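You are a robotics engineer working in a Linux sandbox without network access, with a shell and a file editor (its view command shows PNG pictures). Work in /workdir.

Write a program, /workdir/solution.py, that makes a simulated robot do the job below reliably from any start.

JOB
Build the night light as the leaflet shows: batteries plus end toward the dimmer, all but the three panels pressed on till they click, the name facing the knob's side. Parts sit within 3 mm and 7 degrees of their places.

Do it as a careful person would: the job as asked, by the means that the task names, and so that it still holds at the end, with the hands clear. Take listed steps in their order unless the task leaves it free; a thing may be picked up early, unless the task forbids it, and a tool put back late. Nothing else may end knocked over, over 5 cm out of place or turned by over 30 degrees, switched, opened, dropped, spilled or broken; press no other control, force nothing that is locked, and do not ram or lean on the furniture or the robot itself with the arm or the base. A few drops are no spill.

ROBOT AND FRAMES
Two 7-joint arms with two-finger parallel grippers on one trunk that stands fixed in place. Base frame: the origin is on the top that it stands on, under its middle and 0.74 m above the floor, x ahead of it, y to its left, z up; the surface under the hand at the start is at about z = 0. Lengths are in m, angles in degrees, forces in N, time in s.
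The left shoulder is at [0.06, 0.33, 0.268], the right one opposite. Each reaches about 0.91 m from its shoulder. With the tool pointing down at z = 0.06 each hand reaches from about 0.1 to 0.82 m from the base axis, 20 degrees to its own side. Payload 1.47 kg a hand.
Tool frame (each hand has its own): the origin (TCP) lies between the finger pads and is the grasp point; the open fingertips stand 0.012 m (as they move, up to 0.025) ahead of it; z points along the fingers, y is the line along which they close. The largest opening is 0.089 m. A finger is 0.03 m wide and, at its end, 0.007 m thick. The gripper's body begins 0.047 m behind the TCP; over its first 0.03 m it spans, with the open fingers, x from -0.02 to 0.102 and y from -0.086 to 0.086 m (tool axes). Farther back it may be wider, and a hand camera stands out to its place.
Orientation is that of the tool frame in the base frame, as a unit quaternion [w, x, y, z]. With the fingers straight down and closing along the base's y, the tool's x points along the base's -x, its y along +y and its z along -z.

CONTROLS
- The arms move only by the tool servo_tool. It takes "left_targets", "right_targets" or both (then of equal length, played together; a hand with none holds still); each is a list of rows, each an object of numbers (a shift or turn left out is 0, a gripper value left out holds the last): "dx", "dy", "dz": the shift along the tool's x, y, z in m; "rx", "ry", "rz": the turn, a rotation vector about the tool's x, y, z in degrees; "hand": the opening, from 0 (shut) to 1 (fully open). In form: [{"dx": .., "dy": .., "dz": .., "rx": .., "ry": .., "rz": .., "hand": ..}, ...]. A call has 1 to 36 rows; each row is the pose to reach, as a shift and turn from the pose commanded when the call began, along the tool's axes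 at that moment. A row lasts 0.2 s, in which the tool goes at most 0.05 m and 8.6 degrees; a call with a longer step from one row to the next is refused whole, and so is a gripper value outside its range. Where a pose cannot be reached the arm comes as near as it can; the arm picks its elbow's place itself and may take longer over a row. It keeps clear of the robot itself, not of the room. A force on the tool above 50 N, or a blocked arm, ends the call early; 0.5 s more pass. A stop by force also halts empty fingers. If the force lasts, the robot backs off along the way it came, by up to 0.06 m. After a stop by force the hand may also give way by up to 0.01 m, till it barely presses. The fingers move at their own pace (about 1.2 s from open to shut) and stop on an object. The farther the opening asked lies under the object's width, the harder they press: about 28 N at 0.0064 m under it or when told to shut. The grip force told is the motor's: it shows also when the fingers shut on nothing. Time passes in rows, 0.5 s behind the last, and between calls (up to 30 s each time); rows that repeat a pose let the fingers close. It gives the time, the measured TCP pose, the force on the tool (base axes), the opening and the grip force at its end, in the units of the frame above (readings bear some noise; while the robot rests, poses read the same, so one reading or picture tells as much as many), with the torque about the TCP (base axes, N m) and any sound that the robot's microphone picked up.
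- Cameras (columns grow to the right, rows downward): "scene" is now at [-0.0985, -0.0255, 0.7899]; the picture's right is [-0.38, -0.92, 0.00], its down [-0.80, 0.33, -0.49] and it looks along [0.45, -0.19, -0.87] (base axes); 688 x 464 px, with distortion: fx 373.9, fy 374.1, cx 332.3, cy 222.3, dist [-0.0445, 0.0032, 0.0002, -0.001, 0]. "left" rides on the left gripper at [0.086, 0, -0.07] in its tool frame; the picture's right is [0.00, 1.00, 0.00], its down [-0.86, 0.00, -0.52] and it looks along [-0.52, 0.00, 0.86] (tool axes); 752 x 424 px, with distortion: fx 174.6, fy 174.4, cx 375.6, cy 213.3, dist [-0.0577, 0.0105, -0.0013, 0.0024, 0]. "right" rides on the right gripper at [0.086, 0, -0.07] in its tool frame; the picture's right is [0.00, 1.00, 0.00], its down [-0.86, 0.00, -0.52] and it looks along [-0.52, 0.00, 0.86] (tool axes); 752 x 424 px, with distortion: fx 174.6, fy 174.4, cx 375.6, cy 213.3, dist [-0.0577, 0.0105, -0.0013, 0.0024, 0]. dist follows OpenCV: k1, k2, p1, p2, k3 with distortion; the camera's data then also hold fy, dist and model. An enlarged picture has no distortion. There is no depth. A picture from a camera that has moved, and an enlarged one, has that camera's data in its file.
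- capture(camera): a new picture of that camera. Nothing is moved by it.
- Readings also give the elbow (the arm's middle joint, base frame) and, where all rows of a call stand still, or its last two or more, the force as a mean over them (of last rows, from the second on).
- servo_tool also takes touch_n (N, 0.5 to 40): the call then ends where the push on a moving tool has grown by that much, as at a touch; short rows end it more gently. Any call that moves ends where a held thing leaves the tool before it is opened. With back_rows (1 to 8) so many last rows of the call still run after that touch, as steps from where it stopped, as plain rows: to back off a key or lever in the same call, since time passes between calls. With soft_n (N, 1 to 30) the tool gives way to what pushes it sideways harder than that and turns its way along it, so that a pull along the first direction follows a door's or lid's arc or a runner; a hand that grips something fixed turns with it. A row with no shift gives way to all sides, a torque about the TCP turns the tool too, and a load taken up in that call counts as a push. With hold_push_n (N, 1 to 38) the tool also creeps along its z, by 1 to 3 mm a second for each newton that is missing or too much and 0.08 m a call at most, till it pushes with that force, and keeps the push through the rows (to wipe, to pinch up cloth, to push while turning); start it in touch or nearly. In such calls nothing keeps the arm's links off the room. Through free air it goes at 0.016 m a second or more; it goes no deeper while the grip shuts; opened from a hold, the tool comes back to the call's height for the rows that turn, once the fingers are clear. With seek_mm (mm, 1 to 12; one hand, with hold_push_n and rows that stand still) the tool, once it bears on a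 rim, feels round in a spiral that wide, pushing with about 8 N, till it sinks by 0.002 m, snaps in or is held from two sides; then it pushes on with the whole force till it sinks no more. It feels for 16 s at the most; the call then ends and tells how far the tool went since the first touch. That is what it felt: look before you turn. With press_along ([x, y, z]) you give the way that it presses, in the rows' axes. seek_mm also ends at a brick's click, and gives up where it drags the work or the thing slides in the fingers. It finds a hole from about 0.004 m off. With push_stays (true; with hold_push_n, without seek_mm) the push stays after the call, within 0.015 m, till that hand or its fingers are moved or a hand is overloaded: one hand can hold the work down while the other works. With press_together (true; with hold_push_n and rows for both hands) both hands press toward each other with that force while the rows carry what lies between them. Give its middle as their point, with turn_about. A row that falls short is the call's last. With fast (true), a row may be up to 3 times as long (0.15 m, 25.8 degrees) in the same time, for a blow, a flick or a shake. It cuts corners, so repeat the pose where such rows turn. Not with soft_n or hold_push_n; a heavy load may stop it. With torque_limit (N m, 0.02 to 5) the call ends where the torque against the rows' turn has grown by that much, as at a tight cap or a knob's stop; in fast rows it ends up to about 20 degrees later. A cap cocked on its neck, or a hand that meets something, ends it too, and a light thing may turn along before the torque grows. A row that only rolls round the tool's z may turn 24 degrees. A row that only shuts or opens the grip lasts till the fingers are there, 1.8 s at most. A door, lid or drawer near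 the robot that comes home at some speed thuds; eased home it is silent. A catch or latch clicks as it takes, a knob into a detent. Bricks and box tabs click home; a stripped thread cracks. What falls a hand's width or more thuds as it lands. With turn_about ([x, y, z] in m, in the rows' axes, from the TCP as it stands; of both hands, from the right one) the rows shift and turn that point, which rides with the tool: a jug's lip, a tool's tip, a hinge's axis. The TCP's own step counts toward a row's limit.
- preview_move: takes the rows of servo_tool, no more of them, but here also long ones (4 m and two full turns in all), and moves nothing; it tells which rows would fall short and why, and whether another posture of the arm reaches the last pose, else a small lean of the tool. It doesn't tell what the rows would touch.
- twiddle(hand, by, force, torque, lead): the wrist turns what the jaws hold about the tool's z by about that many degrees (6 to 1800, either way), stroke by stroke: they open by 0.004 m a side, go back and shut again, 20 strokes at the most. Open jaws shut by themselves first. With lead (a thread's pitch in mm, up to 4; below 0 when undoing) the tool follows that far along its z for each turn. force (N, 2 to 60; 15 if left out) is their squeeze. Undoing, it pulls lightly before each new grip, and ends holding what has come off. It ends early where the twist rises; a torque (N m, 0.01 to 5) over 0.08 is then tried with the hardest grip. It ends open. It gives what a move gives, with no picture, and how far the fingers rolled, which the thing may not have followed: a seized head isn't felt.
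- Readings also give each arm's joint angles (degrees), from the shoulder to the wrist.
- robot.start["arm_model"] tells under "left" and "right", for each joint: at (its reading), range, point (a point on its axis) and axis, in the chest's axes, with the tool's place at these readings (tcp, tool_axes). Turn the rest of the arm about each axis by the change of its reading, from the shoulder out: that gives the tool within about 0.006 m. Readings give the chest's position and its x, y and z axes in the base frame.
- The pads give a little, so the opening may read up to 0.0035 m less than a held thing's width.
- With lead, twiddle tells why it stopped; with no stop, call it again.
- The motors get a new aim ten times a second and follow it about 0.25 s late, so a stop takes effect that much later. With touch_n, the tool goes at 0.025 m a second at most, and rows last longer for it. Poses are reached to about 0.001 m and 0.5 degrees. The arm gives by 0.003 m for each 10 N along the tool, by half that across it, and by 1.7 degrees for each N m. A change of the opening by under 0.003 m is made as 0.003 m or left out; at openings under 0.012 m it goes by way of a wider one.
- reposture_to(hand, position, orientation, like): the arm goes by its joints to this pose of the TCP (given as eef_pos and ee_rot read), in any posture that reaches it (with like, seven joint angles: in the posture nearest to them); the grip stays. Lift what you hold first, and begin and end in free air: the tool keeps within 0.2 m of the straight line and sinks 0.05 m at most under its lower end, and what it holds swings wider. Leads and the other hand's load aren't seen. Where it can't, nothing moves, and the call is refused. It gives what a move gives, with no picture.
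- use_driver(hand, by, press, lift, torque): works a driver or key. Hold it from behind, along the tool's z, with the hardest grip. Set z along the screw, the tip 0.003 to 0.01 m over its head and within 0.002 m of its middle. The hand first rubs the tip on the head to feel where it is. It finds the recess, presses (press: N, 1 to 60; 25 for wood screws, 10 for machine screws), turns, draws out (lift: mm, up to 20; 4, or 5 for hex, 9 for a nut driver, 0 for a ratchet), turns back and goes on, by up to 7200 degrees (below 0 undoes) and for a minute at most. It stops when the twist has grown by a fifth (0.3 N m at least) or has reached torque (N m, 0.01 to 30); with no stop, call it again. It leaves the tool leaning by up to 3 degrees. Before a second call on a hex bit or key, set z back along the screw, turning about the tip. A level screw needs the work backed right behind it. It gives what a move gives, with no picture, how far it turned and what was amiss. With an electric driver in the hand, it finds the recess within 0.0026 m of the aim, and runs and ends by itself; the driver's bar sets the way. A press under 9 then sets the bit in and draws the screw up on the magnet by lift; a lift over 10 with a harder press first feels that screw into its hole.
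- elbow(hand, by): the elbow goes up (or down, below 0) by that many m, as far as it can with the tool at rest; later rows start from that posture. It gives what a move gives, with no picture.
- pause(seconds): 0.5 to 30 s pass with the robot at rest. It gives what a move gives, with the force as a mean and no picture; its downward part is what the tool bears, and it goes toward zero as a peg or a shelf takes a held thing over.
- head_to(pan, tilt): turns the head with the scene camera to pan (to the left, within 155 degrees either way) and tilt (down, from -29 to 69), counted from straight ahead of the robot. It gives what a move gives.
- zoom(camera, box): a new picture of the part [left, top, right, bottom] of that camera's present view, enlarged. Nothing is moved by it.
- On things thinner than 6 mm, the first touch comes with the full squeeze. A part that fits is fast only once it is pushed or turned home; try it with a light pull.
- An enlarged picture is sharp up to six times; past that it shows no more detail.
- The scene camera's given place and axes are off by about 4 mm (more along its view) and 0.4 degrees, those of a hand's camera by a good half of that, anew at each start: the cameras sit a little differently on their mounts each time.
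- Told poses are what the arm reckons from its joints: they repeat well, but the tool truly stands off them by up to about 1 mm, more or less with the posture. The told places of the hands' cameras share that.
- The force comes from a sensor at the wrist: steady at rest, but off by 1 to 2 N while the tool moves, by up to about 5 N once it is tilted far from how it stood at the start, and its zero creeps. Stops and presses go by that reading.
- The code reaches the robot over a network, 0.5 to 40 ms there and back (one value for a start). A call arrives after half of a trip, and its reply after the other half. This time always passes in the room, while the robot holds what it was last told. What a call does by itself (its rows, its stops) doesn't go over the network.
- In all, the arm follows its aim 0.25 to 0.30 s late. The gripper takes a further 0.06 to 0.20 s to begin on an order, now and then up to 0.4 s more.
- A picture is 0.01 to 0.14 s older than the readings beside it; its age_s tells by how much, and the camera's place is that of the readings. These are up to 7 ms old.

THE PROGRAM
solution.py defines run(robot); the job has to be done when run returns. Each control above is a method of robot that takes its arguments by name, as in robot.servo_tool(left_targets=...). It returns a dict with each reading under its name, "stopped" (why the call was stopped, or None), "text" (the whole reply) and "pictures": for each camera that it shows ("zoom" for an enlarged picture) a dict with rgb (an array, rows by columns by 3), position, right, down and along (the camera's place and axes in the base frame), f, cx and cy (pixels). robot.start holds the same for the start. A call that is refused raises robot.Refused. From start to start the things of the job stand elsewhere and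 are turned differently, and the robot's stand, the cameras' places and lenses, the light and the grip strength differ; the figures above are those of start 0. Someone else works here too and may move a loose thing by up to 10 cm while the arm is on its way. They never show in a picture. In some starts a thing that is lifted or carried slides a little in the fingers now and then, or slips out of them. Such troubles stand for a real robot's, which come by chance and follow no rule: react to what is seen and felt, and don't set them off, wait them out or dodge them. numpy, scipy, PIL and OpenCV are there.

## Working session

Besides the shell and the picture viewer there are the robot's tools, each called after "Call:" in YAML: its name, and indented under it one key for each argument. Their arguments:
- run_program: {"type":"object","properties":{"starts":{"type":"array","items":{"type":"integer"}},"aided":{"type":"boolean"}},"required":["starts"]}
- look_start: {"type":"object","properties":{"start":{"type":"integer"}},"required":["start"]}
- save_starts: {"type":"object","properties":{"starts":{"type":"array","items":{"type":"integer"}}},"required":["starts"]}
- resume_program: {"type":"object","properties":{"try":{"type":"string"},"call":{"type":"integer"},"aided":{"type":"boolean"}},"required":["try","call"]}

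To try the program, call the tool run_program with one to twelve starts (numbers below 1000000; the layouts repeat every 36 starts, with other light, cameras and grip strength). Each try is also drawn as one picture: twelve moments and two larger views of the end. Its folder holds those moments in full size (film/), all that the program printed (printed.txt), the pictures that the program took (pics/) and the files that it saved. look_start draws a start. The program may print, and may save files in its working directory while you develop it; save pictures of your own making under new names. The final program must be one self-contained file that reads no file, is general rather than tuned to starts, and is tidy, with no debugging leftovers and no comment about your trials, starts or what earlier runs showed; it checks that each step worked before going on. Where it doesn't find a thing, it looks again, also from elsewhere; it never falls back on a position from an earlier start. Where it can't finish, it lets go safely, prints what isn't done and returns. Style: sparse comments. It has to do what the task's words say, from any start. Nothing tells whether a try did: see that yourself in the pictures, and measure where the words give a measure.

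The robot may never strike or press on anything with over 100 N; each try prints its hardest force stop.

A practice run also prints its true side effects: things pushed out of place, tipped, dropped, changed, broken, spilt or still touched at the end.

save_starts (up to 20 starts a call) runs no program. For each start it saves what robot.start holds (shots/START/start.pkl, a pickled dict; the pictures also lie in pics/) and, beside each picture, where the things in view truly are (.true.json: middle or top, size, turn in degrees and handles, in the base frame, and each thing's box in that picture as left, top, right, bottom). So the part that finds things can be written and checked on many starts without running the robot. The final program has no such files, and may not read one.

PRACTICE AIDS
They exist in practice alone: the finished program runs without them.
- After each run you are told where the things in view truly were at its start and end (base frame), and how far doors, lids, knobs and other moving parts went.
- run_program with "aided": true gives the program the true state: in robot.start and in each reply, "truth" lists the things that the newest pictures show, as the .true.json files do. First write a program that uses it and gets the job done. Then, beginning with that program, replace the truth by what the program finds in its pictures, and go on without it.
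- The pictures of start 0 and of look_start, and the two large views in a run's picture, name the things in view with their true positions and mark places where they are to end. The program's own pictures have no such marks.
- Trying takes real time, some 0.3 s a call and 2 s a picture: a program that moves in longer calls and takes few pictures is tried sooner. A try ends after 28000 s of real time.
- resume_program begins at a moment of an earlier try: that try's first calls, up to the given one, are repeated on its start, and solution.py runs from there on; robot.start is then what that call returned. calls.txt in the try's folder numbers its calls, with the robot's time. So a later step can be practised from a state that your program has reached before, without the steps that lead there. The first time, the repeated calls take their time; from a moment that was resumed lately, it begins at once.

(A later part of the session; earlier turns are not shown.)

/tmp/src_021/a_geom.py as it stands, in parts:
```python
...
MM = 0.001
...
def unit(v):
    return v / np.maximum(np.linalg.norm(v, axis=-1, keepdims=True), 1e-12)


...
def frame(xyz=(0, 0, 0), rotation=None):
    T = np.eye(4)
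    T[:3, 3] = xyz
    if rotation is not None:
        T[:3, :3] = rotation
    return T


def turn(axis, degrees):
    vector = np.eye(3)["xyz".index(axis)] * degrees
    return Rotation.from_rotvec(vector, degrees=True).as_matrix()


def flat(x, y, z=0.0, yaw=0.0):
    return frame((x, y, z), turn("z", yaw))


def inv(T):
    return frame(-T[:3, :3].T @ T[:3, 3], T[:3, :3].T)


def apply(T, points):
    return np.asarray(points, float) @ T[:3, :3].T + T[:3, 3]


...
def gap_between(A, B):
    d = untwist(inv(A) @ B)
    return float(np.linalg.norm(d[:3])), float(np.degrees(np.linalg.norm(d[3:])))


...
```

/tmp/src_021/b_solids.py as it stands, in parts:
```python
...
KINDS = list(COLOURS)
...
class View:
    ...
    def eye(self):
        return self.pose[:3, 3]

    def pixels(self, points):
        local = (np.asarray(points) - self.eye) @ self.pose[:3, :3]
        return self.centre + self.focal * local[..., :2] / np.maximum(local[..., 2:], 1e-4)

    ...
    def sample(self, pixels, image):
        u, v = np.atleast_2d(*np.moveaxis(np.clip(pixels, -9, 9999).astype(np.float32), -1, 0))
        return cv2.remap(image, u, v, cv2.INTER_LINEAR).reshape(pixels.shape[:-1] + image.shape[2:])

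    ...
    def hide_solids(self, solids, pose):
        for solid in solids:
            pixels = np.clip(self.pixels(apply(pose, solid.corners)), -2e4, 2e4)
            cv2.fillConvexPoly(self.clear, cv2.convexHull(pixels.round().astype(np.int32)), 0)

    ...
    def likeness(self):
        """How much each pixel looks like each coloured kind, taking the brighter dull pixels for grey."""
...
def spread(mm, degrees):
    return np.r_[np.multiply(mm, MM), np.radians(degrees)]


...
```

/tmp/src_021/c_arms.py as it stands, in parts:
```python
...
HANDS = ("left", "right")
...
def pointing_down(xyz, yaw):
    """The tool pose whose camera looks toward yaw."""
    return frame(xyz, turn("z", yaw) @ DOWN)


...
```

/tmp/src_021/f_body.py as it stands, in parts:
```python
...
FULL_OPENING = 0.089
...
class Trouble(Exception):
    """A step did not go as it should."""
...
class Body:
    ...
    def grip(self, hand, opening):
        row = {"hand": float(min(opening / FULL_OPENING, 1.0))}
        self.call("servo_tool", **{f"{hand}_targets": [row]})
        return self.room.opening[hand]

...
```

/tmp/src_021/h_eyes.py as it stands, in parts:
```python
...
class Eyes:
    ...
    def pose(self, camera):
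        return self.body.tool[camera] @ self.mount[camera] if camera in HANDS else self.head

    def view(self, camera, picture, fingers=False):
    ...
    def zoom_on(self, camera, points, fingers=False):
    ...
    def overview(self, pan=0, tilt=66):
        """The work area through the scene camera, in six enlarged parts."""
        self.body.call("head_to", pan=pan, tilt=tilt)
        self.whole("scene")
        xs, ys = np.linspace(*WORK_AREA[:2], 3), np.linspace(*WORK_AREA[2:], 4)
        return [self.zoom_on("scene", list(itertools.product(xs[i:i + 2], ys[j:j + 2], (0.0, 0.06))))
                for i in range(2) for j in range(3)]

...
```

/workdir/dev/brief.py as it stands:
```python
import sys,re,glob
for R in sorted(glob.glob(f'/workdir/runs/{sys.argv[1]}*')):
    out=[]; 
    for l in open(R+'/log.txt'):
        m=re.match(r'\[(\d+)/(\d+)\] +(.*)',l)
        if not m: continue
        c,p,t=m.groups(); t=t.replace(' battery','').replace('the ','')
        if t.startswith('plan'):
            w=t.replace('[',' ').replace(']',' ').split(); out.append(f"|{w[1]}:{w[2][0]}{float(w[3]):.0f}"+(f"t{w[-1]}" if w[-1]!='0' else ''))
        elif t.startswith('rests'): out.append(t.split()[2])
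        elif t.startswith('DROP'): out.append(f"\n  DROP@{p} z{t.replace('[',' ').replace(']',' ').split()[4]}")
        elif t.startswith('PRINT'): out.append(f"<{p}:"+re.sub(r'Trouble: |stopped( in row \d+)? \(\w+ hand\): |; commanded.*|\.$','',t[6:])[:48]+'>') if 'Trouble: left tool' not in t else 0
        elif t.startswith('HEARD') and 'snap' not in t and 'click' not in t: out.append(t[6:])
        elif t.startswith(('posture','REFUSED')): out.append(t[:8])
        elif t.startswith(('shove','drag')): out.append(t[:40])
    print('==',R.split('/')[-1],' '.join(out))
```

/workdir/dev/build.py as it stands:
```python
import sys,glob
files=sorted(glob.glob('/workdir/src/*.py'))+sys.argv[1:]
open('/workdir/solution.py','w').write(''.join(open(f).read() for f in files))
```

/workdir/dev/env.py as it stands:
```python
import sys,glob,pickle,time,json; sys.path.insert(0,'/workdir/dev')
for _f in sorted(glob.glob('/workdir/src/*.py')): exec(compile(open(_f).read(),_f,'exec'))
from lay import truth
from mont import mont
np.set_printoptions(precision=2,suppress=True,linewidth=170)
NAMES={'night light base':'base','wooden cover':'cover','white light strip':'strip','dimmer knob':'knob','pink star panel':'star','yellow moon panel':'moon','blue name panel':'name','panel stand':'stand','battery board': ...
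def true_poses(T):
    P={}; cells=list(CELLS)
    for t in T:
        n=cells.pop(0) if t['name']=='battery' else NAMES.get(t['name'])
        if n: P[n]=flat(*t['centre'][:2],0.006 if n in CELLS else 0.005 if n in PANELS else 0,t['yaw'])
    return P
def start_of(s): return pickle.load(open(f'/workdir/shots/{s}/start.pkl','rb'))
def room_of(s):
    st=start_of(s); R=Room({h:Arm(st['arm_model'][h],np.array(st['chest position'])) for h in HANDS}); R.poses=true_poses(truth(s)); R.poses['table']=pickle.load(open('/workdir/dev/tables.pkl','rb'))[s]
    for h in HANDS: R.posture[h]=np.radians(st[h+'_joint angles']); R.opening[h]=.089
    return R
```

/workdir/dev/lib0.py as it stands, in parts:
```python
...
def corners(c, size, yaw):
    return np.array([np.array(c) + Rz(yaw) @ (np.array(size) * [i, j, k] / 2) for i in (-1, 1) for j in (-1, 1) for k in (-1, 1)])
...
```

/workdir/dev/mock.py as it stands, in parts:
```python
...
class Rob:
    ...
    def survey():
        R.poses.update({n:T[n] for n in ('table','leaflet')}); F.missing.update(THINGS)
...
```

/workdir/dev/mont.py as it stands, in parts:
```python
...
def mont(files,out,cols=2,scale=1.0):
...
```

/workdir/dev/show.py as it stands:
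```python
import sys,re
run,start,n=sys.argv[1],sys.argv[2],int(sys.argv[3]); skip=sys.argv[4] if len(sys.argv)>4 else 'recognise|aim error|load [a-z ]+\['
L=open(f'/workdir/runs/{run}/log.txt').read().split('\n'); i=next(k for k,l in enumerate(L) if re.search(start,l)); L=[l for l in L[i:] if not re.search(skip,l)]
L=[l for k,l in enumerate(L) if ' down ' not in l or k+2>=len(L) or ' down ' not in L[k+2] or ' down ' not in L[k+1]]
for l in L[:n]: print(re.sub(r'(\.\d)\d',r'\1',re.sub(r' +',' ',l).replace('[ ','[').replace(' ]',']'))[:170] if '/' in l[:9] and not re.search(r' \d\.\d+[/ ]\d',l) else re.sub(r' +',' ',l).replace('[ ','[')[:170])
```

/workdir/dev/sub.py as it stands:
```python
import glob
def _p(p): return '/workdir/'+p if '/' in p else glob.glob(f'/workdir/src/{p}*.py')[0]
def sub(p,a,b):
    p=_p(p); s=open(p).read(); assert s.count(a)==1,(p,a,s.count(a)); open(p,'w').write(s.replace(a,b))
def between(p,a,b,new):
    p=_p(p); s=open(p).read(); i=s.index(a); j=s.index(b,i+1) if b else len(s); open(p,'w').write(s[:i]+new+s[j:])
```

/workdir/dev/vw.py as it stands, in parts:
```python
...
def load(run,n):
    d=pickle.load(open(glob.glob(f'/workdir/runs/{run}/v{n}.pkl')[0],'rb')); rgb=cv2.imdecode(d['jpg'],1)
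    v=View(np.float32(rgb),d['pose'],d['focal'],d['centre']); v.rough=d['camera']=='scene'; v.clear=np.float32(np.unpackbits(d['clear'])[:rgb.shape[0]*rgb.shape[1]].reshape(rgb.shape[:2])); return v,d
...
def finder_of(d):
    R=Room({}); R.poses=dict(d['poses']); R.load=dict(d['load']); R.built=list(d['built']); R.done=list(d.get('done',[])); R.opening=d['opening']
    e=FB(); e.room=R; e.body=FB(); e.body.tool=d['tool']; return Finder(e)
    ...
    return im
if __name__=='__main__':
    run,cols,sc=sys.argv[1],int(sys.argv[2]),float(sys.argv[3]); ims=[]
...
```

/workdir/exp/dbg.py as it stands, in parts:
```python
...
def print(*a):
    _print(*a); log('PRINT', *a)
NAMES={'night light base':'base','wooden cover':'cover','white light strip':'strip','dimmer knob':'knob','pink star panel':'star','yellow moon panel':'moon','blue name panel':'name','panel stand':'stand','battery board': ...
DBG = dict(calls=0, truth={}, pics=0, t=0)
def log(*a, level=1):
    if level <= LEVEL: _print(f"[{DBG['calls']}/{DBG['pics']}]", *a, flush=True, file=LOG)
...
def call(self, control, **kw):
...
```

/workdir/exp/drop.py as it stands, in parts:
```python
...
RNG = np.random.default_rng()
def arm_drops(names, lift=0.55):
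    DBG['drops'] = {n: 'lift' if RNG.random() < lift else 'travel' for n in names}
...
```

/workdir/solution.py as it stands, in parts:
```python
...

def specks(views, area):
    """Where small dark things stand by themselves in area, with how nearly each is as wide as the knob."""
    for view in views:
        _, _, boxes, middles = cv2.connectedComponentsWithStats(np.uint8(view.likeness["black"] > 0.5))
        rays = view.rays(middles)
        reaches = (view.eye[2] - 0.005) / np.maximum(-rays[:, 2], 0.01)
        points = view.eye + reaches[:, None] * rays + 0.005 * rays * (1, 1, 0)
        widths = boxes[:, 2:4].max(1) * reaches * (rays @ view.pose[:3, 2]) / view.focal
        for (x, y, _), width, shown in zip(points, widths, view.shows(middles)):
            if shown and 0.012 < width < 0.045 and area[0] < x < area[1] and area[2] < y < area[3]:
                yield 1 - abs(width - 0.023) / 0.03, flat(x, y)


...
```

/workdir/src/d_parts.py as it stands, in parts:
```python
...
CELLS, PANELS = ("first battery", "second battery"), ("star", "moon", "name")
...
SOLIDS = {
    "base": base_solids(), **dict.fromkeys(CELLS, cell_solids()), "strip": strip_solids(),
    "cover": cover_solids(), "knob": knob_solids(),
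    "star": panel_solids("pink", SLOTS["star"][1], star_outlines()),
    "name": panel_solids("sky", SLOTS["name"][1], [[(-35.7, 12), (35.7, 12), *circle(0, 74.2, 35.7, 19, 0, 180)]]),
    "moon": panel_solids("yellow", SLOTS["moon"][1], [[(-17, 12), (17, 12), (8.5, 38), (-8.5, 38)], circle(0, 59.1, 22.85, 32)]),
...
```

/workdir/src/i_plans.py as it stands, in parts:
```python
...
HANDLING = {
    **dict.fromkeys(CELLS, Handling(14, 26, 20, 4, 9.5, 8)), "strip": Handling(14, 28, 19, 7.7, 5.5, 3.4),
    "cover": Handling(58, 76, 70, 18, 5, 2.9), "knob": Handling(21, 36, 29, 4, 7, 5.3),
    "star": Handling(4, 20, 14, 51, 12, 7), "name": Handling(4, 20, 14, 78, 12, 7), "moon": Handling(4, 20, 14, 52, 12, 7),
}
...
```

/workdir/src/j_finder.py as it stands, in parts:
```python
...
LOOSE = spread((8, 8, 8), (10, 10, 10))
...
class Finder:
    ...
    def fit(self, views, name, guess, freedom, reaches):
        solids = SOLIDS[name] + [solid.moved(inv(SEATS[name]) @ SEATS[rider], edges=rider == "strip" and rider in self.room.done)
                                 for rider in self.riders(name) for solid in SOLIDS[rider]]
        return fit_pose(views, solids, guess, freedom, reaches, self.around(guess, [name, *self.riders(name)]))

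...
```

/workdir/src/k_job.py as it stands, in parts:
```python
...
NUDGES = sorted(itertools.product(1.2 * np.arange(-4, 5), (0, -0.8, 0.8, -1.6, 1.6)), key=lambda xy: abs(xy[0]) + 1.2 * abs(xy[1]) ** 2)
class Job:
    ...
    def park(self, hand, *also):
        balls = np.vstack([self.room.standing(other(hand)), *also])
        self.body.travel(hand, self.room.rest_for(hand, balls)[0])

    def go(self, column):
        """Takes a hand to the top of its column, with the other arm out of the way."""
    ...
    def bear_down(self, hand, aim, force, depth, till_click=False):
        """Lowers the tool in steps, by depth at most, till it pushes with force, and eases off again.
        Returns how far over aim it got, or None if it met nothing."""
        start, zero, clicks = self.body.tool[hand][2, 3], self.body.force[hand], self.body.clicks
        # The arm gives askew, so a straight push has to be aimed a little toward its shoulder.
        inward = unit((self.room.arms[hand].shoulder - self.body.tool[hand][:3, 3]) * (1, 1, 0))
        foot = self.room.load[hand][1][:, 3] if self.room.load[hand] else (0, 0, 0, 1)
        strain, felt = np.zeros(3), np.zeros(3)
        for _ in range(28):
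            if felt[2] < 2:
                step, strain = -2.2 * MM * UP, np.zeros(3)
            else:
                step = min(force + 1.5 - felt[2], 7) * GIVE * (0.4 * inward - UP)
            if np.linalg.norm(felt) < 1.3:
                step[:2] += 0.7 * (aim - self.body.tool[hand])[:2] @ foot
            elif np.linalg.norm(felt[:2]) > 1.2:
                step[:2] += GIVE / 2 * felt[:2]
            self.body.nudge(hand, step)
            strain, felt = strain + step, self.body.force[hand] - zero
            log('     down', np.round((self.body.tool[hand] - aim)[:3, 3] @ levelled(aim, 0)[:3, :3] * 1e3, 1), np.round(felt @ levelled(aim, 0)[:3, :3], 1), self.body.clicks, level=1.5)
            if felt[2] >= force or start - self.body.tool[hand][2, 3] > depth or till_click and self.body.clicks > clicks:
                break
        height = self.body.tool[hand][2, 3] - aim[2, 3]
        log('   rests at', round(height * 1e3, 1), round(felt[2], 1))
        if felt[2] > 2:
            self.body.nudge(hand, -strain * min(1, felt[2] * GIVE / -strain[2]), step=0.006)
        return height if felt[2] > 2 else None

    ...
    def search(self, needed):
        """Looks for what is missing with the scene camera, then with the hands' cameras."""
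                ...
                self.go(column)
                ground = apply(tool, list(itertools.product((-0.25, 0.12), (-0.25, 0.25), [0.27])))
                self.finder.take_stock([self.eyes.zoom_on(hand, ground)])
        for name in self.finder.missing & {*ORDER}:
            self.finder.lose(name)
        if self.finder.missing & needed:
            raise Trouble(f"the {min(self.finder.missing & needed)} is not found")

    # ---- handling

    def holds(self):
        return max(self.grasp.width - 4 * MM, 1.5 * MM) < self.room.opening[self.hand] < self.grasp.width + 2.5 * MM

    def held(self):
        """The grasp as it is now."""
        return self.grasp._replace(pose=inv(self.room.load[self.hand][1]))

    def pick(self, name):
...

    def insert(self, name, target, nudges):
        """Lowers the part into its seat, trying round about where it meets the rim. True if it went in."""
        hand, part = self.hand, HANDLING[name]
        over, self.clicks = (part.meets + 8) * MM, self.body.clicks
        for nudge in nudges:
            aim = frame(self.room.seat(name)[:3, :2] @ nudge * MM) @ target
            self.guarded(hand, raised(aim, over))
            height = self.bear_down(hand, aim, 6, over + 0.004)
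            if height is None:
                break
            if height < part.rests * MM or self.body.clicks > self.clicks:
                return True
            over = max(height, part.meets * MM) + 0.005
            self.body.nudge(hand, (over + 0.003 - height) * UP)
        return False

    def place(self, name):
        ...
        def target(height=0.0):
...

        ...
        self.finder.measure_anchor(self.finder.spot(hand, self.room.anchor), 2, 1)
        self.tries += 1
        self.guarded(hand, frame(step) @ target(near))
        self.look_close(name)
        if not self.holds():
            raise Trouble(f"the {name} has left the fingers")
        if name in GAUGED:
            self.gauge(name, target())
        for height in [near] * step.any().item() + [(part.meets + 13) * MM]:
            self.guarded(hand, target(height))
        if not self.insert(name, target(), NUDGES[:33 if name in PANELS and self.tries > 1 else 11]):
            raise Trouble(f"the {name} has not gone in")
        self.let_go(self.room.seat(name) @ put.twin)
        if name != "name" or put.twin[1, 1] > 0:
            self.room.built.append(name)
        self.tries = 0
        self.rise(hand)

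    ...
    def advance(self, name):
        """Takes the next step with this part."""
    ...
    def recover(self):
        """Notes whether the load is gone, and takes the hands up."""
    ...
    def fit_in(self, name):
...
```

View /workdir/pics/m.png

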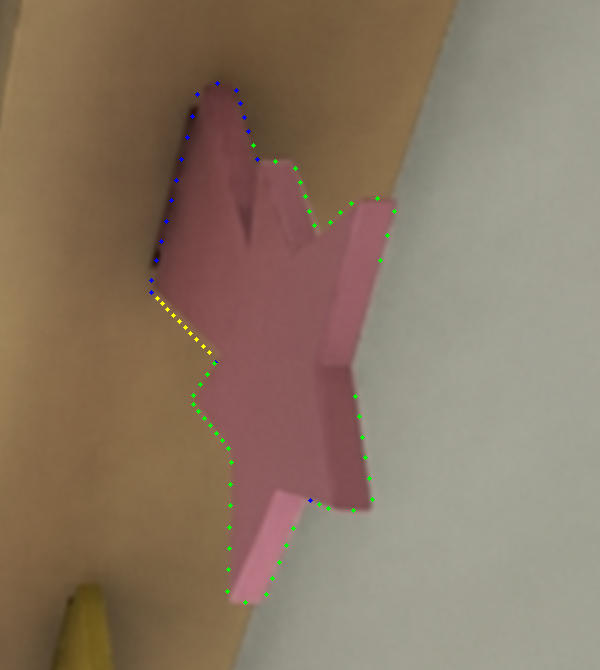

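```bash
cd /workdir/dev && PYTHONPATH=. python3 - <<'EOF'
from sub import *
sub('k','''    # ---- handling
''','''    def look_round(self, middle):
        """Views of a place from up to three sides."""
        views = []
        for side in (0, 120, 240):
            hands = sorted(HANDS, key=lambda hand: hand != (self.column and self.column.hand))
            tools = [pointing_down(middle + turn("z", yaw) @ (-back, 0, 0.17), yaw)
                     for back in (0.05, 0.14) for yaw in (side, side + 35, side - 35)]
            columns = (self.room.column(hand, tool, 0, FULL_OPENING) for hand in hands for tool in tools)
            column = next(filter(None, columns), None)
            if column:
                self.go(column)
                self.body.grip(column.hand, FULL_OPENING)
                views.append(self.eyes.zoom_on(column.hand, middle + np.vstack([np.eye(3), -np.eye(3)]) * (0.11, 0.11, 0.06)))
        return views

    # ---- handling
''')
between('k','''    def insert(''','''        for nudge in nudges:''','''    def insert(self, name, target, over, nudges):
        """Lowers the part from so far over its seat, trying round about where it meets a rim. True if it went in."""
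        hand, part, self.clicks = self.hand, HANDLING[name], self.body.clicks
''')
between('k','''        for height in [near] * step.any()''','''            raise Trouble(f"the {name} has not gone in")''','''        over = near if name == "cover" else (part.meets + 11) * MM
        if not self.insert(name, target(), over, NUDGES[:33 if name in PANELS and self.tries > 1 else 11]):
''')
sub('k','for _ in range(28):','for _ in range(50):')
EOF
cat > ../exp/mode_collect.py <<'EOF'
ORDER = ("cover", "knob", *PANELS)
def build(self):
    self.survey()
    if not self.fit_in('cover'): return
    for name in ("knob", *PANELS):
        arm_drops([name])
        for k in range(4):
            try: self.advance(name)
            except Trouble as t:
                log('PRINT', t); self.recover()
                if not DBG['drops']: break
        for h in HANDS: self.park(h)
        self.finder.missing.discard(name)
        self.eyes.overview(); n0 = DBG['pics']
        T = [t for t in self.body.call('capture', camera='scene')['truth'] if NAMES.get(t['name']) == name]
        if T:
            mid = np.r_[T[0]['centre'][:2], 0.02] + np.r_[RNG.normal(size=2) * 0.01, 0]
            try: V = self.look_round(mid)
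            except Trouble as t: log('PRINT', t); V = []
            log('CASE', name, n0, DBG['pics'], len(V), mid.round(4).tolist(), T[0])
Job.build = build
EOF
cd /workdir; python3 dev/build.py exp/dbg.py exp/drop.py exp/mode_collect.py; cd dev; OMP_NUM_THREADS=1 python3 mock.py 12
```

```text
12 fi:l18 se:l15 st:l16 co:r2/t15 kn:r10/t30 st:r12/t15 mo:r19 na:r13 | 8 gap 8 calls 228 14s
```

Call:
run_program:
  starts: [18,19,20,21,22,23]
  aided: true

```text
start 18: the program ran to its end; ended at 367 s after 303 calls; force stops 0; side effects: none; picture: runs/024_start18/film.png
truly, at the start (base frame, m): night light base middle [0.28, -0.075, 0.026], turned -8.0 degrees; yellow moon panel middle [0.353, -0.304, 0.046], turned -89.0 degrees; blue name panel middle [0.355, -0.399, 0.06], turned -89.0 degrees; pink star panel middle [0.352, -0.229, 0.046], turned -89.0 degrees; battery middle [0.146, 0.079, 0.013], turned -64.0 degrees; battery middle [0.191, 0.101, 0.013], turned -64.0 degrees; white light strip middle [0.233, 0.249, 0.007], turned 158.0 degrees; wooden cover middle [0.025, -0.189, 0.018], turned -176.0 degrees; dimmer knob middle [0.275, 0.131, 0.009], turned 110.0 degrees; leaflet middle [0.508, 0.0, 0.133], turned -92.0 degrees; panel stand middle [0.354, -0.324, 0.009], turned -89.0 degrees; stock carton middle [0.55, 0.49, 0.04], turned -97.0 degrees; battery board middle [0.167, 0.089, 0.005], turned -64.0 degrees
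truly, at the end (base frame, m): night light base middle [0.28, -0.075, 0.026], turned -8.0 degrees; yellow moon panel middle [0.353, -0.303, 0.046], turned -89.0 degrees; blue name panel middle [0.299, -0.33, 0.012], turned -168.0 degrees; pink star panel middle [0.348, -0.185, 0.026], turned 97.0 degrees; battery middle [0.146, 0.079, 0.013], turned -64.0 degrees; battery middle [0.191, 0.101, 0.013], turned -64.0 degrees; white light strip middle [0.233, 0.249, 0.007], turned 158.0 degrees; wooden cover middle [0.28, -0.075, 0.026], turned -8.0 degrees; dimmer knob middle [0.263, 0.123, 0.009], turned 106.0 degrees
Not done: knob, star, moon, name.

start 19: the program ran to its end; ended at 373 s after 306 calls; force stops 0; side effects: none; picture: runs/024_start19/film.png
truly, at the start (base frame, m): night light base middle [0.378, 0.093, 0.026], turned -92.0 degrees; yellow moon panel middle [0.351, -0.235, 0.046], turned -104.0 degrees; blue name panel middle [0.328, -0.327, 0.06], turned -104.0 degrees; pink star panel middle [0.37, -0.163, 0.046], turned -104.0 degrees; battery middle [0.118, 0.143, 0.013], turned -93.0 degrees; battery middle [0.168, 0.14, 0.013], turned -93.0 degrees; white light strip middle [0.202, 0.459, 0.007], turned 158.0 degrees; wooden cover middle [0.219, -0.047, 0.018], turned -97.0 degrees; dimmer knob middle [0.244, 0.252, 0.009], turned 164.0 degrees; leaflet middle [0.548, 0.064, 0.133], turned -93.0 degrees; stock carton middle [0.65, 0.59, 0.04], turned -97.0 degrees; panel stand middle [0.346, -0.255, 0.009], turned -104.0 degrees
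truly, at the end (base frame, m): night light base middle [0.379, 0.093, 0.026], turned -92.0 degrees; yellow moon panel middle [0.408, -0.11, 0.002], turned -145.0 degrees; blue name panel middle [0.328, -0.328, 0.06], turned -104.0 degrees; pink star panel middle [0.353, -0.085, 0.002], turned 157.0 degrees; battery middle [0.118, 0.143, 0.013], turned -93.0 degrees; battery middle [0.168, 0.14, 0.013], turned -93.0 degrees; white light strip middle [0.202, 0.459, 0.007], turned 158.0 degrees; wooden cover middle [0.379, 0.093, 0.026], turned -92.0 degrees; dimmer knob middle [0.242, 0.259, 0.011], turned -173.0 degrees
Not done: knob, star, moon, name.

start 20: the program ran to its end; ended at 345 s after 282 calls; force stops 0; side effects: none; picture: runs/024_start20/film.png
truly, at the start (base frame, m): night light base middle [0.411, -0.155, 0.026], turned 125.0 degrees; yellow moon panel middle [0.428, -0.426, 0.046], turned -80.0 degrees; blue name panel middle [0.445, -0.519, 0.06], turned -80.0 degrees; pink star panel middle [0.415, -0.352, 0.046], turned -80.0 degrees; battery middle [0.165, 0.047, 0.013], turned -111.0 degrees; battery middle [0.212, 0.029, 0.013], turned -111.0 degrees; white light strip middle [0.164, -0.216, 0.007], turned 109.0 degrees; wooden cover middle [0.23, -0.459, 0.018], turned 24.0 degrees; dimmer knob middle [0.379, 0.091, 0.009], turned 158.0 degrees; panel stand middle [0.432, -0.445, 0.009], turned -80.0 degrees; leaflet middle [0.627, -0.213, 0.133], turned -85.0 degrees; battery board middle [0.187, 0.038, 0.005], turned -111.0 degrees; pillar candle middle [0.65, -0.75, 0.055], turned -83.0 degrees
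truly, at the end (base frame, m): night light base middle [0.411, -0.155, 0.026], turned 125.0 degrees; yellow moon panel middle [0.428, -0.426, 0.046], turned -80.0 degrees; blue name panel middle [0.445, -0.52, 0.06], turned -80.0 degrees; pink star panel middle [0.479, -0.26, 0.002], turned -72.0 degrees; battery middle [0.165, 0.047, 0.013], turned -111.0 degrees; battery middle [0.212, 0.029, 0.013], turned -111.0 degrees; white light strip middle [0.164, -0.216, 0.007], turned 109.0 degrees; wooden cover middle [0.411, -0.155, 0.026], turned 125.0 degrees; dimmer knob middle [0.371, 0.081, 0.009], turned 164.0 degrees
Not done: knob, star, moon, name.

start 21: the program ran to its end; ended at 464 s after 373 calls; force stops 0; side effects: none; picture: runs/024_start21/film.png
truly, at the start (base frame, m): night light base middle [0.263, -0.172, 0.026], turned -178.0 degrees; yellow moon panel middle [0.401, -0.437, 0.046], turned -92.0 degrees; blue name panel middle [0.397, -0.532, 0.06], turned -92.0 degrees; pink star panel middle [0.404, -0.362, 0.046], turned -92.0 degrees; battery middle [0.335, -0.032, 0.013], turned -61.0 degrees; battery middle [0.379, -0.008, 0.013], turned -61.0 degrees; white light strip middle [0.178, 0.181, 0.007], turned 137.0 degrees; wooden cover middle [0.243, -0.395, 0.018], turned -134.0 degrees; dimmer knob middle [0.202, 0.074, 0.009], turned -123.0 degrees; panel stand middle [0.4, -0.457, 0.009], turned -92.0 degrees; battery board middle [0.356, -0.02, 0.005], turned -61.0 degrees; leaflet middle [0.608, -0.202, 0.133], turned -99.0 degrees; pillar candle middle [0.65, -0.75, 0.055], turned -83.0 degrees
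truly, at the end (base frame, m): night light base middle [0.263, -0.172, 0.026], turned -178.0 degrees; yellow moon panel middle [0.367, -0.313, 0.021], turned 85.0 degrees; blue name panel middle [0.178, -0.242, 0.036], turned 9.0 degrees; pink star panel middle [0.405, -0.363, 0.046], turned -93.0 degrees; battery middle [0.335, -0.032, 0.013], turned -61.0 degrees; battery middle [0.379, -0.008, 0.013], turned -61.0 degrees; white light strip middle [0.178, 0.181, 0.007], turned 137.0 degrees; wooden cover middle [0.263, -0.172, 0.026], turned -178.0 degrees; dimmer knob middle [0.217, -0.136, 0.011], turned -178.0 degrees
Not done: knob, star, moon, name.

start 22: the program ran to its end; ended at 722 s after 443 calls; force stops 0; side effects: none; picture: runs/024_start22/film.png
truly, at the start (base frame, m): night light base middle [0.257, -0.136, 0.026], turned 125.0 degrees; yellow moon panel middle [0.411, -0.255, 0.046], turned -95.0 degrees; blue name panel middle [0.403, -0.349, 0.06], turned -95.0 degrees; pink star panel middle [0.417, -0.18, 0.046], turned -95.0 degrees; battery middle [0.197, 0.038, 0.013], turned -60.0 degrees; battery middle [0.24, 0.063, 0.013], turned -60.0 degrees; white light strip middle [0.36, 0.069, 0.007], turned -68.0 degrees; wooden cover middle [0.213, -0.415, 0.018], turned 39.0 degrees; dimmer knob middle [0.258, 0.266, 0.009], turned -65.0 degrees; panel stand middle [0.409, -0.274, 0.009], turned -95.0 degrees; leaflet middle [0.599, -0.142, 0.133], turned -97.0 degrees; battery board middle [0.217, 0.05, 0.005], turned -60.0 degrees
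truly, at the end (base frame, m): night light base middle [0.257, -0.136, 0.026], turned 125.0 degrees; yellow moon panel middle [0.411, -0.255, 0.046], turned -95.0 degrees; blue name panel middle [0.403, -0.349, 0.06], turned -95.0 degrees; pink star panel middle [0.417, -0.18, 0.046], turned -95.0 degrees; battery middle [0.197, 0.038, 0.013], turned -60.0 degrees; battery middle [0.24, 0.063, 0.013], turned -60.0 degrees; white light strip middle [0.36, 0.069, 0.007], turned -68.0 degrees; wooden cover middle [0.166, -0.218, 0.018], turned 132.0 degrees; dimmer knob middle [0.258, 0.266, 0.009], turned -65.0 degrees
Not done: cover, knob, star, moon, name.

start 23: the program ran to its end; ended at 377 s after 318 calls; force stops 0; side effects: none; picture: runs/024_start23/film.png
truly, at the start (base frame, m): night light base middle [0.255, -0.207, 0.026], turned 160.0 degrees; yellow moon panel middle [0.467, -0.195, 0.046], turned -45.0 degrees; blue name panel middle [0.534, -0.262, 0.06], turned -45.0 degrees; pink star panel middle [0.414, -0.142, 0.046], turned -45.0 degrees; battery middle [0.14, 0.056, 0.013], turned -62.0 degrees; battery middle [0.184, 0.08, 0.013], turned -62.0 degrees; white light strip middle [0.141, 0.255, 0.007], turned 66.0 degrees; wooden cover middle [0.371, -0.399, 0.018], turned 73.0 degrees; dimmer knob middle [0.146, -0.068, 0.009], turned -80.0 degrees; leaflet middle [0.455, 0.039, 0.133], turned -43.0 degrees; panel stand middle [0.481, -0.209, 0.009], turned -45.0 degrees; battery board middle [0.161, 0.067, 0.005], turned -62.0 degrees
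truly, at the end (base frame, m): night light base middle [0.255, -0.207, 0.026], turned 160.0 degrees; yellow moon panel middle [0.47, -0.199, 0.019], turned 37.0 degrees; blue name panel middle [0.486, -0.189, 0.023], turned -63.0 degrees; pink star panel middle [0.35, -0.124, 0.002], turned -161.0 degrees; battery middle [0.14, 0.056, 0.013], turned -62.0 degrees; battery middle [0.184, 0.08, 0.013], turned -62.0 degrees; white light strip middle [0.141, 0.255, 0.007], turned 66.0 degrees; wooden cover middle [0.255, -0.207, 0.026], turned 160.0 degrees; dimmer knob middle [0.234, 0.097, 0.009], turned 151.0 degrees
Not done: knob, star, moon, name.
```

```bash
cd /workdir && python3 dev/brief.py 024 | tr -d '\n' | sed 's/==/\n==/g; s/  DROP/ D/g; s/<[0-9]*:left tool>//g' | cut -c1-600; echo; grep -h CASE runs/024_start18/log.txt | head -1; cd dev; cat > cases.py <<'EOF'
from vw import *
import re,ast
def cases(prefix):
    out=[]
    for R in sorted(glob.glob(f'/workdir/runs/{prefix}*')):
        for l in open(R+'/log.txt'):
            m=re.search(r'CASE (\w+) (\d+) (\d+) (\d+) (\[.*?\]) (\{.*\})',l)
            if m: out.append(dict(run=R.split('/')[-1],name=m[1],scene=list(range(int(m[2])-5,int(m[2])+1)),hand=list(range(int(m[3])-int(m[4])+1,int(m[3])+1)),mid=np.array(ast.literal_eval(m[5])),truth=ast.literal_eval(m[6])))
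    return out
def crop(v,c,im=None,size=250,r=.075):
    im=np.uint8(v.rgb)[:,:,::-1] if im is None else im; p=v.pixels(np.array(c)); h=r*v.focal/np.linalg.norm(v.eye-c)
    return cv2.warpAffine(im,np.array([[size/2/h,0,size/2-p[0]*size/2/h],[0,size/2/h,size/2-p[1]*size/2/h]]),(size,size))
if __name__=='__main__':
    ims=[]
    for c in cases(sys.argv[1]):
        if c['name']=='knob' or c['truth'].get('tilt',0)<3: continue
        for n in c['hand'][:2]:
            v,d=load(c['run'],n); im=crop(v,c['truth']['centre'],size=210); cv2.putText(im,f"{c['run'][-2:]} {c['name']} {c['truth'].get('tilt')}",(3,14),0,.5,(0,0,255),1); ims.append(im)
    mont(ims,'/workdir/pics/m.png',6,1)
EOF
python3 cases.py 024
```

```text
== 024_start18 |cover:l13 0.5 0.3 |knob:l17  D@17 z0.09  |star:l19  D@30 z0.11  |moon:r19  D@43 z0.16  |name:r20  D@57 z0.23 thud, thud  <68:Not done: knob, star, moon, name>
== 024_start19 |cover:l19 1.4 0.2 |knob:r17  D@17 z0.12 thud  |star:r19  D@30 z0.14  |moon:r20  D@44 z0.24 thud  |name:r20  D@57 z0.16  <68:Not done: knob, star, moon, name>
== 024_start20 |cover:r14 -0.3 0.3 |knob:l17  D@18 z0.15 thud  |star:r19  D@32 z0.21 thud  |moon:r19  D@45 z0.16  |name:r20  D@58 z0.22 thud  <69:Not done: knob, star, moon, name>
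== 024_start21 |cover:r12t15 <14:base is not seen well from near> <17:base is not seen well from near> -1.2 |cover:r18 1.4 0.1 |knob:l16  D@34 z0.18 thud  posture  |star:r15  D@47 z0.17  |moon:r16  D@61 z0.21 thud  |name:r19  D@75 z0.24 thud  <86:Not done: knob, star, moon, name>
== 024_start22 |cover:r10t15 <14:cover is not seen well from near> |cover:r11t15 <16:cover lies differently> |cover:l15 <21:held thing left tool> |cover:l15 <30:cover is not where it was> |cover:l19 <49:cover is not where it was> |cover:l15 <67:cover is not where it was> |cover:l19 <86:cover is not where it was> |cover:l15 <104:cover is not where it was> <104:Not done: cover, knob, star, moon, name>
== 024_start23 |cover:r16 1.2 -0.1 |knob:l17  D@19 z0.16 thud  |star:l16  D@32 z0.18 thud  |moon:r19  D@45 z0.17  |name:r19  D@58 z0.23 thud  posture  <69:Not done: knob, star, moon, name>

[144/28] CASE knob 24 28 3 [0.2641, 0.1105, 0.02] {'name': 'dimmer knob', 'centre': [0.263, 0.123, 0.009], 'size': [0.022, 0.022, 0.017], 'yaw': 106.0, 'tilt': 0, 'foot_top_z': [0.0, 0.017]}
```

View /workdir/pics/m.png

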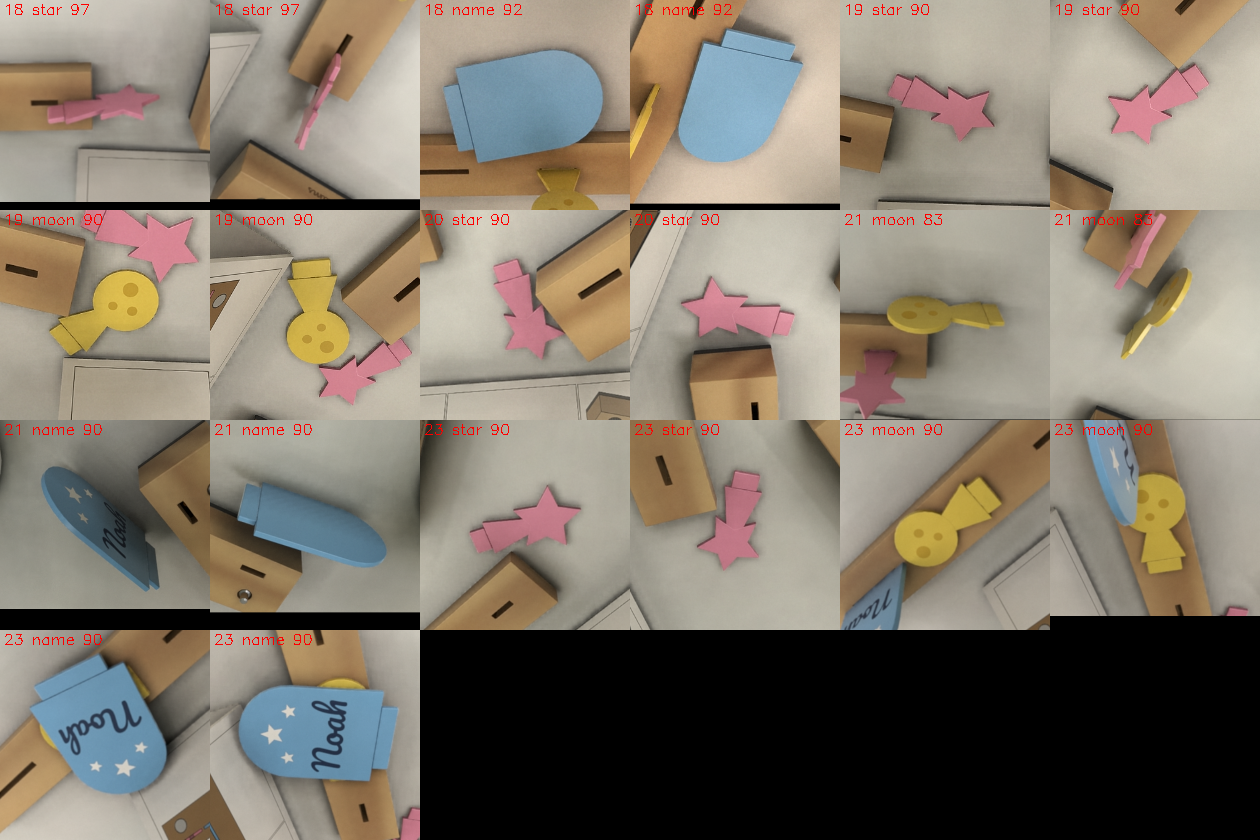

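```bash
cd /workdir && python3 dev/show.py 024_start22 'plan cover' 30 'xxx' 2>/dev/null | cut -c1-150; grep -h CASE runs/024*/log.txt | sed -E "s/.*CASE (\w+) .*'centre': (\[[^]]*\]).*'tilt': ([0-9]+).*/\1 \3/" | tr '\n' ';'; python3 -c "
import sys; sys.path.insert(0,'dev')
from vw import *
v,d=load('024_start22',30); print([t for t in d['truth'] if 'cover' in t['name']])"
```

```text
[39/12] plan cover right 10.2 [35.5 0. 38.6] 15
[43/13] recognise cover 9 ['1.0/340/z0/t0']
[43/13] spot cover [212.9 -415.1 0.] 39.6 err [-0.1 0. 0.] 0.6 tilt 0
[47/14] measure cover 0.5 341 [-0.02 0.02 0.2 0.04 0.13 0. ]
[47/14] PRINT Trouble: the cover is not seen well from near.
[49/14] plan cover right 10.6 [35.5 0. 38.6] 15
[53/15] recognise cover 5 []
[54/16] recognise cover 9 ['1.0/364/z0/t0']
[54/16] spot cover [246.1 -343.6 0.] 39.1 err [-0.3 -0.5 0.] 0.1 tilt 0
[54/16] PRINT Trouble: the cover lies differently.
[55/16] plan cover left 14.6 [0. 0. 39.3] 0
[62/17] recognise cover 9 ['1.0/340/z0/t0']
[62/17] spot cover [246.2 -343.1 0.] 38.9 err [0.1 -0.2 0.] -0.1 tilt 0
[66/18] measure cover 1.0 669 [0.23 -0.24 -1.33 -0.19 -0.09 0.03]
[66/18] measure cover 1.0 668 [-0. -0. -1.33 -0.19 -0.09 -0. ]
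[66/18] near cover [246.6 -343.1 0.] 38.9 err [0.4 -0.4 0.] -0.1 tilt 0
[70/18] grip 0.081
[74/19] load cover 1.00/54 [0.05 -0.03 0.05 0.02 -1.1 -0.06]
[74/19] load cover [247.1 -343. 136.4] 39.2 err [1.1 0.1 0.3] 0.2 tilt 0
[81/20] recognise base 5 ['0.9/152/z0/t0']
[81/20] spot base [257. -135.8 0.] 124.8 err [0.2 -0.1] -0.2 tilt 0
[81/20] measure base 0.96 153 [0.05 -0.18 0.07 -0.05 -0.06 0.04]
[84/21] load cover 0.98/64 [0.2 0.01 0.07 -0.03 -0.15 0.13]
[84/21] load cover [170.9 -194.8 64.] 124.7 err [0.1 -0. -0.] -0.3 tilt 1
[84/21] measure base 0.93 163 [-0.06 -0.35 0.01 -0.02 0.01 -0.03]
[84/21] close base [257.4 -135.5 0.] 124.8 err [0.1 -0.6] -0.2 tilt 0
[85/21] STOPPED servo_tool stopped in row 4 (left hand): the held thing left the tool; the commanded p {'left': array([0.2, -0.1, 0.1])}
[85/21] PRINT Trouble: stopped in row 4 (left hand): the held thing left the tool; the commanded pose is now the measured one.
[101/28] recognise cover 25 ['0.5/266/z0/t0', '0.5/262/z0/t0']
[101/28] stock cover [163.5 -210.6 0.] 131.7 err [7.2 -3.1 0.] -0.3 tilt 180
knob 0;star 97;moon 0;name 92;knob 98;star 90;moon 90;name 0;knob 0;star 90;moon 0;name 0;knob 90;star 1;moon 83;name 90;knob 0;star 90;moon 90;name 90;[{'name': 'wooden cover', 'centre': [0.166, -0.218, 0.018], 'size': [0.196, 0.058, 0.036], 'yaw': 132.0, 'tilt': 180, 'foot_top_z': [0.0, 0.036]}]
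```

```bash
cd /workdir/dev && PYTHONPATH=. python3 - <<'EOF'
from sub import *
sub('g','''def specks(views, area):''','''def tumbled(views, name, point, count=40):
    """Likely poses of a panel that lies any way near point, by how its shape covers its colour in all views."""
    random, solids = np.random.default_rng(0), SOLIDS[name]
    maps = [view.likeness[KINDS[solids[0].kind]] * view.clear for view in views]

    def colour(points):
        return np.mean([view.sample(view.pixels(points), image) for view, image in zip(views, maps)], 0)

    face = random.uniform((-0.045, 0, -0.01), (0.045, 0, 0.12), (6000, 3))
    out = np.min([np.max(face @ solid.normals.T - solid.offsets, 1) for solid in solids], 0)
    probes = np.stack([face[out < 0][:70], face[(out > 0.003) & (out < 0.008)][:70]])
    middle = probes[0].mean(0)
    cloud = random.uniform(np.r_[point[:2] - 0.1, 0], np.r_[point[:2] + 0.1, 0.13], (30000, 3))
    spins = Rotation.random(3000, random).as_matrix()[:, None]
    places = np.tile(np.average(cloud, 0, colour(cloud) ** 8 + 1e-9), (3000, 1, 1))
    for scale in (1, 1, 0.7, 0.7, 0.5, 0.4, 0.3, 0.2, 0.15, 0.1):
        points = (probes - middle).reshape(-1, 3) @ np.swapaxes(spins, 2, 3) + places[:, :, None]
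        inside, outside = np.moveaxis(colour(points.reshape(-1, 140, 3)).reshape(*places.shape[:2], 2, -1).mean(-1), -1, 0)
        merits = inside - outside - 10 * np.maximum(-points[:, :, :70, 2].min(-1), 0)
        rows = np.argsort(-merits.max(1))[:count]
        best = rows, merits[rows].argmax(1)
        steps = random.normal(size=(count, 30, 6)) * spread((5, 5, 5), (14, 14, 14)) * scale * (np.arange(30) > 0)[:, None]
        spins = spins[best][:, None] @ Rotation.from_rotvec(steps[..., 3:].reshape(-1, 3)).as_matrix().reshape(count, -1, 3, 3)
        places = places[best][:, None] + steps[..., :3]
    return [frame(place, spin) @ frame(-middle) for place, spin in zip(places[:, 0], spins[:, 0])]


def specks(views, area):''')
EOF
cat > t_tumble.py <<'EOF'
from cases import *
from multiprocessing import Pool
HALF={'star':41,'moon':41,'name':55}
def one(c):
    t0=time.time(); V=[load(c['run'],n) for n in c['hand']]; d=V[0][1]; V=[v for v,_ in V]; F=finder_of(d); name=c['name']
    for v in V: v.hide_solids(SOLIDS['leaflet'],d['poses']['leaflet'])
    S=tumbled(V,name,c['mid']); t1=time.time(); U=[]
    for s in S:
        if all(min(gap_between(s,u)[1],gap_between(s@flat(0,0,0,180),u)[1])>12 for u in U): U.append(s)
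    fits=[F.fit(V,name,s,LOOSE,(6,4,2,1)) for s in U[:6]]; b=max(fits,key=lambda f:f.score*f.count**.1)
    e=(apply(b.pose,[0,0,HALF[name]*MM])-c['truth']['centre'])*1e3
    return f"{c['run'][-2:]} {name} n{len(V)} u{len(U)} {[round(float(f.score),2) for f in fits]} err {e.round(1)} tilt {np.degrees(np.arccos(b.pose[2,2])):.1f}/{c['truth']['tilt']} {t1-t0:.1f}s {time.time()-t1:.1f}s",b.pose
if __name__=='__main__':
    C=[c for c in cases('024') if c['name'] in PANELS]; R=Pool(2).map(one,C)
    for r in R: print(r[0])
    pickle.dump([(c,r[1]) for c,r in zip(C,R)],open('fallen.pkl','wb'))
EOF
OMP_NUM_THREADS=1 python3 t_tumble.py
```

```text
18 star n3 u13 [0.72, 0.72, 0.23, 0.72, 0.22, 0.25] err [ 0.3 -0.2 -0.2] tilt 96.8/97 0.3s 0.6s
18 moon n3 u11 [0.74, 0.18, 0.15, 0.12, 0.19, 0.14] err [ 0.  -0.3 -0.4] tilt 0.4/0 0.3s 0.4s
18 name n3 u3 [0.74, 0.38, 0.15] err [ 0.   0.3 -0.2] tilt 93.0/92 0.3s 0.2s
19 star n3 u9 [0.82, 0.82, 0.82, 0.82, 0.14, 0.08] err [ 0.9  0.3 -0.9] tilt 89.1/90 0.3s 0.6s
19 moon n3 u2 [0.77, 0.77] err [-0.1 -0.5 -1.3] tilt 88.6/90 0.3s 0.1s
19 name n3 u18 [0.56, 0.83, 0.56, 0.18, 0.14, 0.56] err [ 0.1  0.2 -0.4] tilt 0.2/0 0.3s 0.1s
20 star n3 u8 [0.71, 0.72, 0.71, 0.12, 0.17, 0.08] err [ 0.2 -0.5 -1. ] tilt 90.1/90 0.3s 0.6s
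20 moon n3 u11 [0.83, 0.18, 0.83, 0.17, 0.19, 0.23] err [-0.3 -0.  -1.1] tilt 0.9/0 0.3s 0.4s
20 name n3 u18 [0.49, 0.73, 0.73, 0.72, 0.2, 0.14] err [ 0.1  0.  -1. ] tilt 0.6/0 0.3s 0.1s
21 star n3 u19 [0.7, 0.15, 0.71, 0.7, 0.1, 0.19] err [-0.1  0.3 -1.5] tilt 0.3/1 0.3s 0.5s
21 moon n3 u16 [0.7, 0.71, 0.24, 0.32, 0.25, 0.23] err [ 0.2 -0.1 -2. ] tilt 83.1/83 0.3s 0.4s
21 name n3 u16 [0.76, 0.37, 0.38, 0.29, 0.16, 0.11] err [-0.5 -0.5 -1.2] tilt 90.1/90 0.3s 0.4s
23 star n3 u7 [0.74, 0.75, 0.74, 0.12, 0.11, 0.08] err [ 0.6  0.8 -0.4] tilt 90.2/90 0.3s 0.6s
23 moon n3 u3 [0.69, 0.69, 0.18] err [-1.  -0.1 -0.4] tilt 88.9/90 0.3s 0.2s
23 name n3 u6 [0.81, 0.43, 0.44, 0.43, 0.09, 0.08] err [ 0.1  0.1 -0.3] tilt 90.3/90 0.3s 0.3s
```

```bash
cd /workdir/dev && cat > t_face.py <<'EOF'
from cases import *
R=pickle.load(open('fallen.pkl','rb')); ims=[]
for key in (('19','star'),('23','moon'),('18','name')):
    c,P=next((c,P) for c,P in R if (c['run'][-2:],c['name'])==key); name=c['name']
    V=[load(c['run'],n) for n in c['hand']]; v,d=max(V,key=lambda x:abs(unit(apply(inv(P),x[0].eye))[1])); F=finder_of(d)
    P=F.fit([v],name,P,spread((3,3,3),(.5,.5,.5)),(2,1,1)).pose; side=np.sign(apply(inv(P),v.eye)[1])*2
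    k=7 if name!='name' else 5.2; W,H=410,620; u,w=np.meshgrid((np.arange(W)-W/2)/k,(H-25-np.arange(H))/k)
    im=np.ascontiguousarray(np.uint8(v.sample(v.pixels(apply(P,np.stack([u,u*0+side,w],-1)*MM)),v.rgb))[:,:,::-1])
    for s in SOLIDS[name]:
        q=s.corners[:len(s.corners)//2][:,[0,2]]/MM; cv2.polylines(im,[np.int32(np.c_[W/2+q[:,0]*k,H-25-q[:,1]*k]*8)],True,(0,255,0),1,cv2.LINE_AA,3)
    ims.append(im)
mont(ims,'/workdir/pics/m.png',3,1)
EOF
python3 t_face.py
```

```text
(no output)
```

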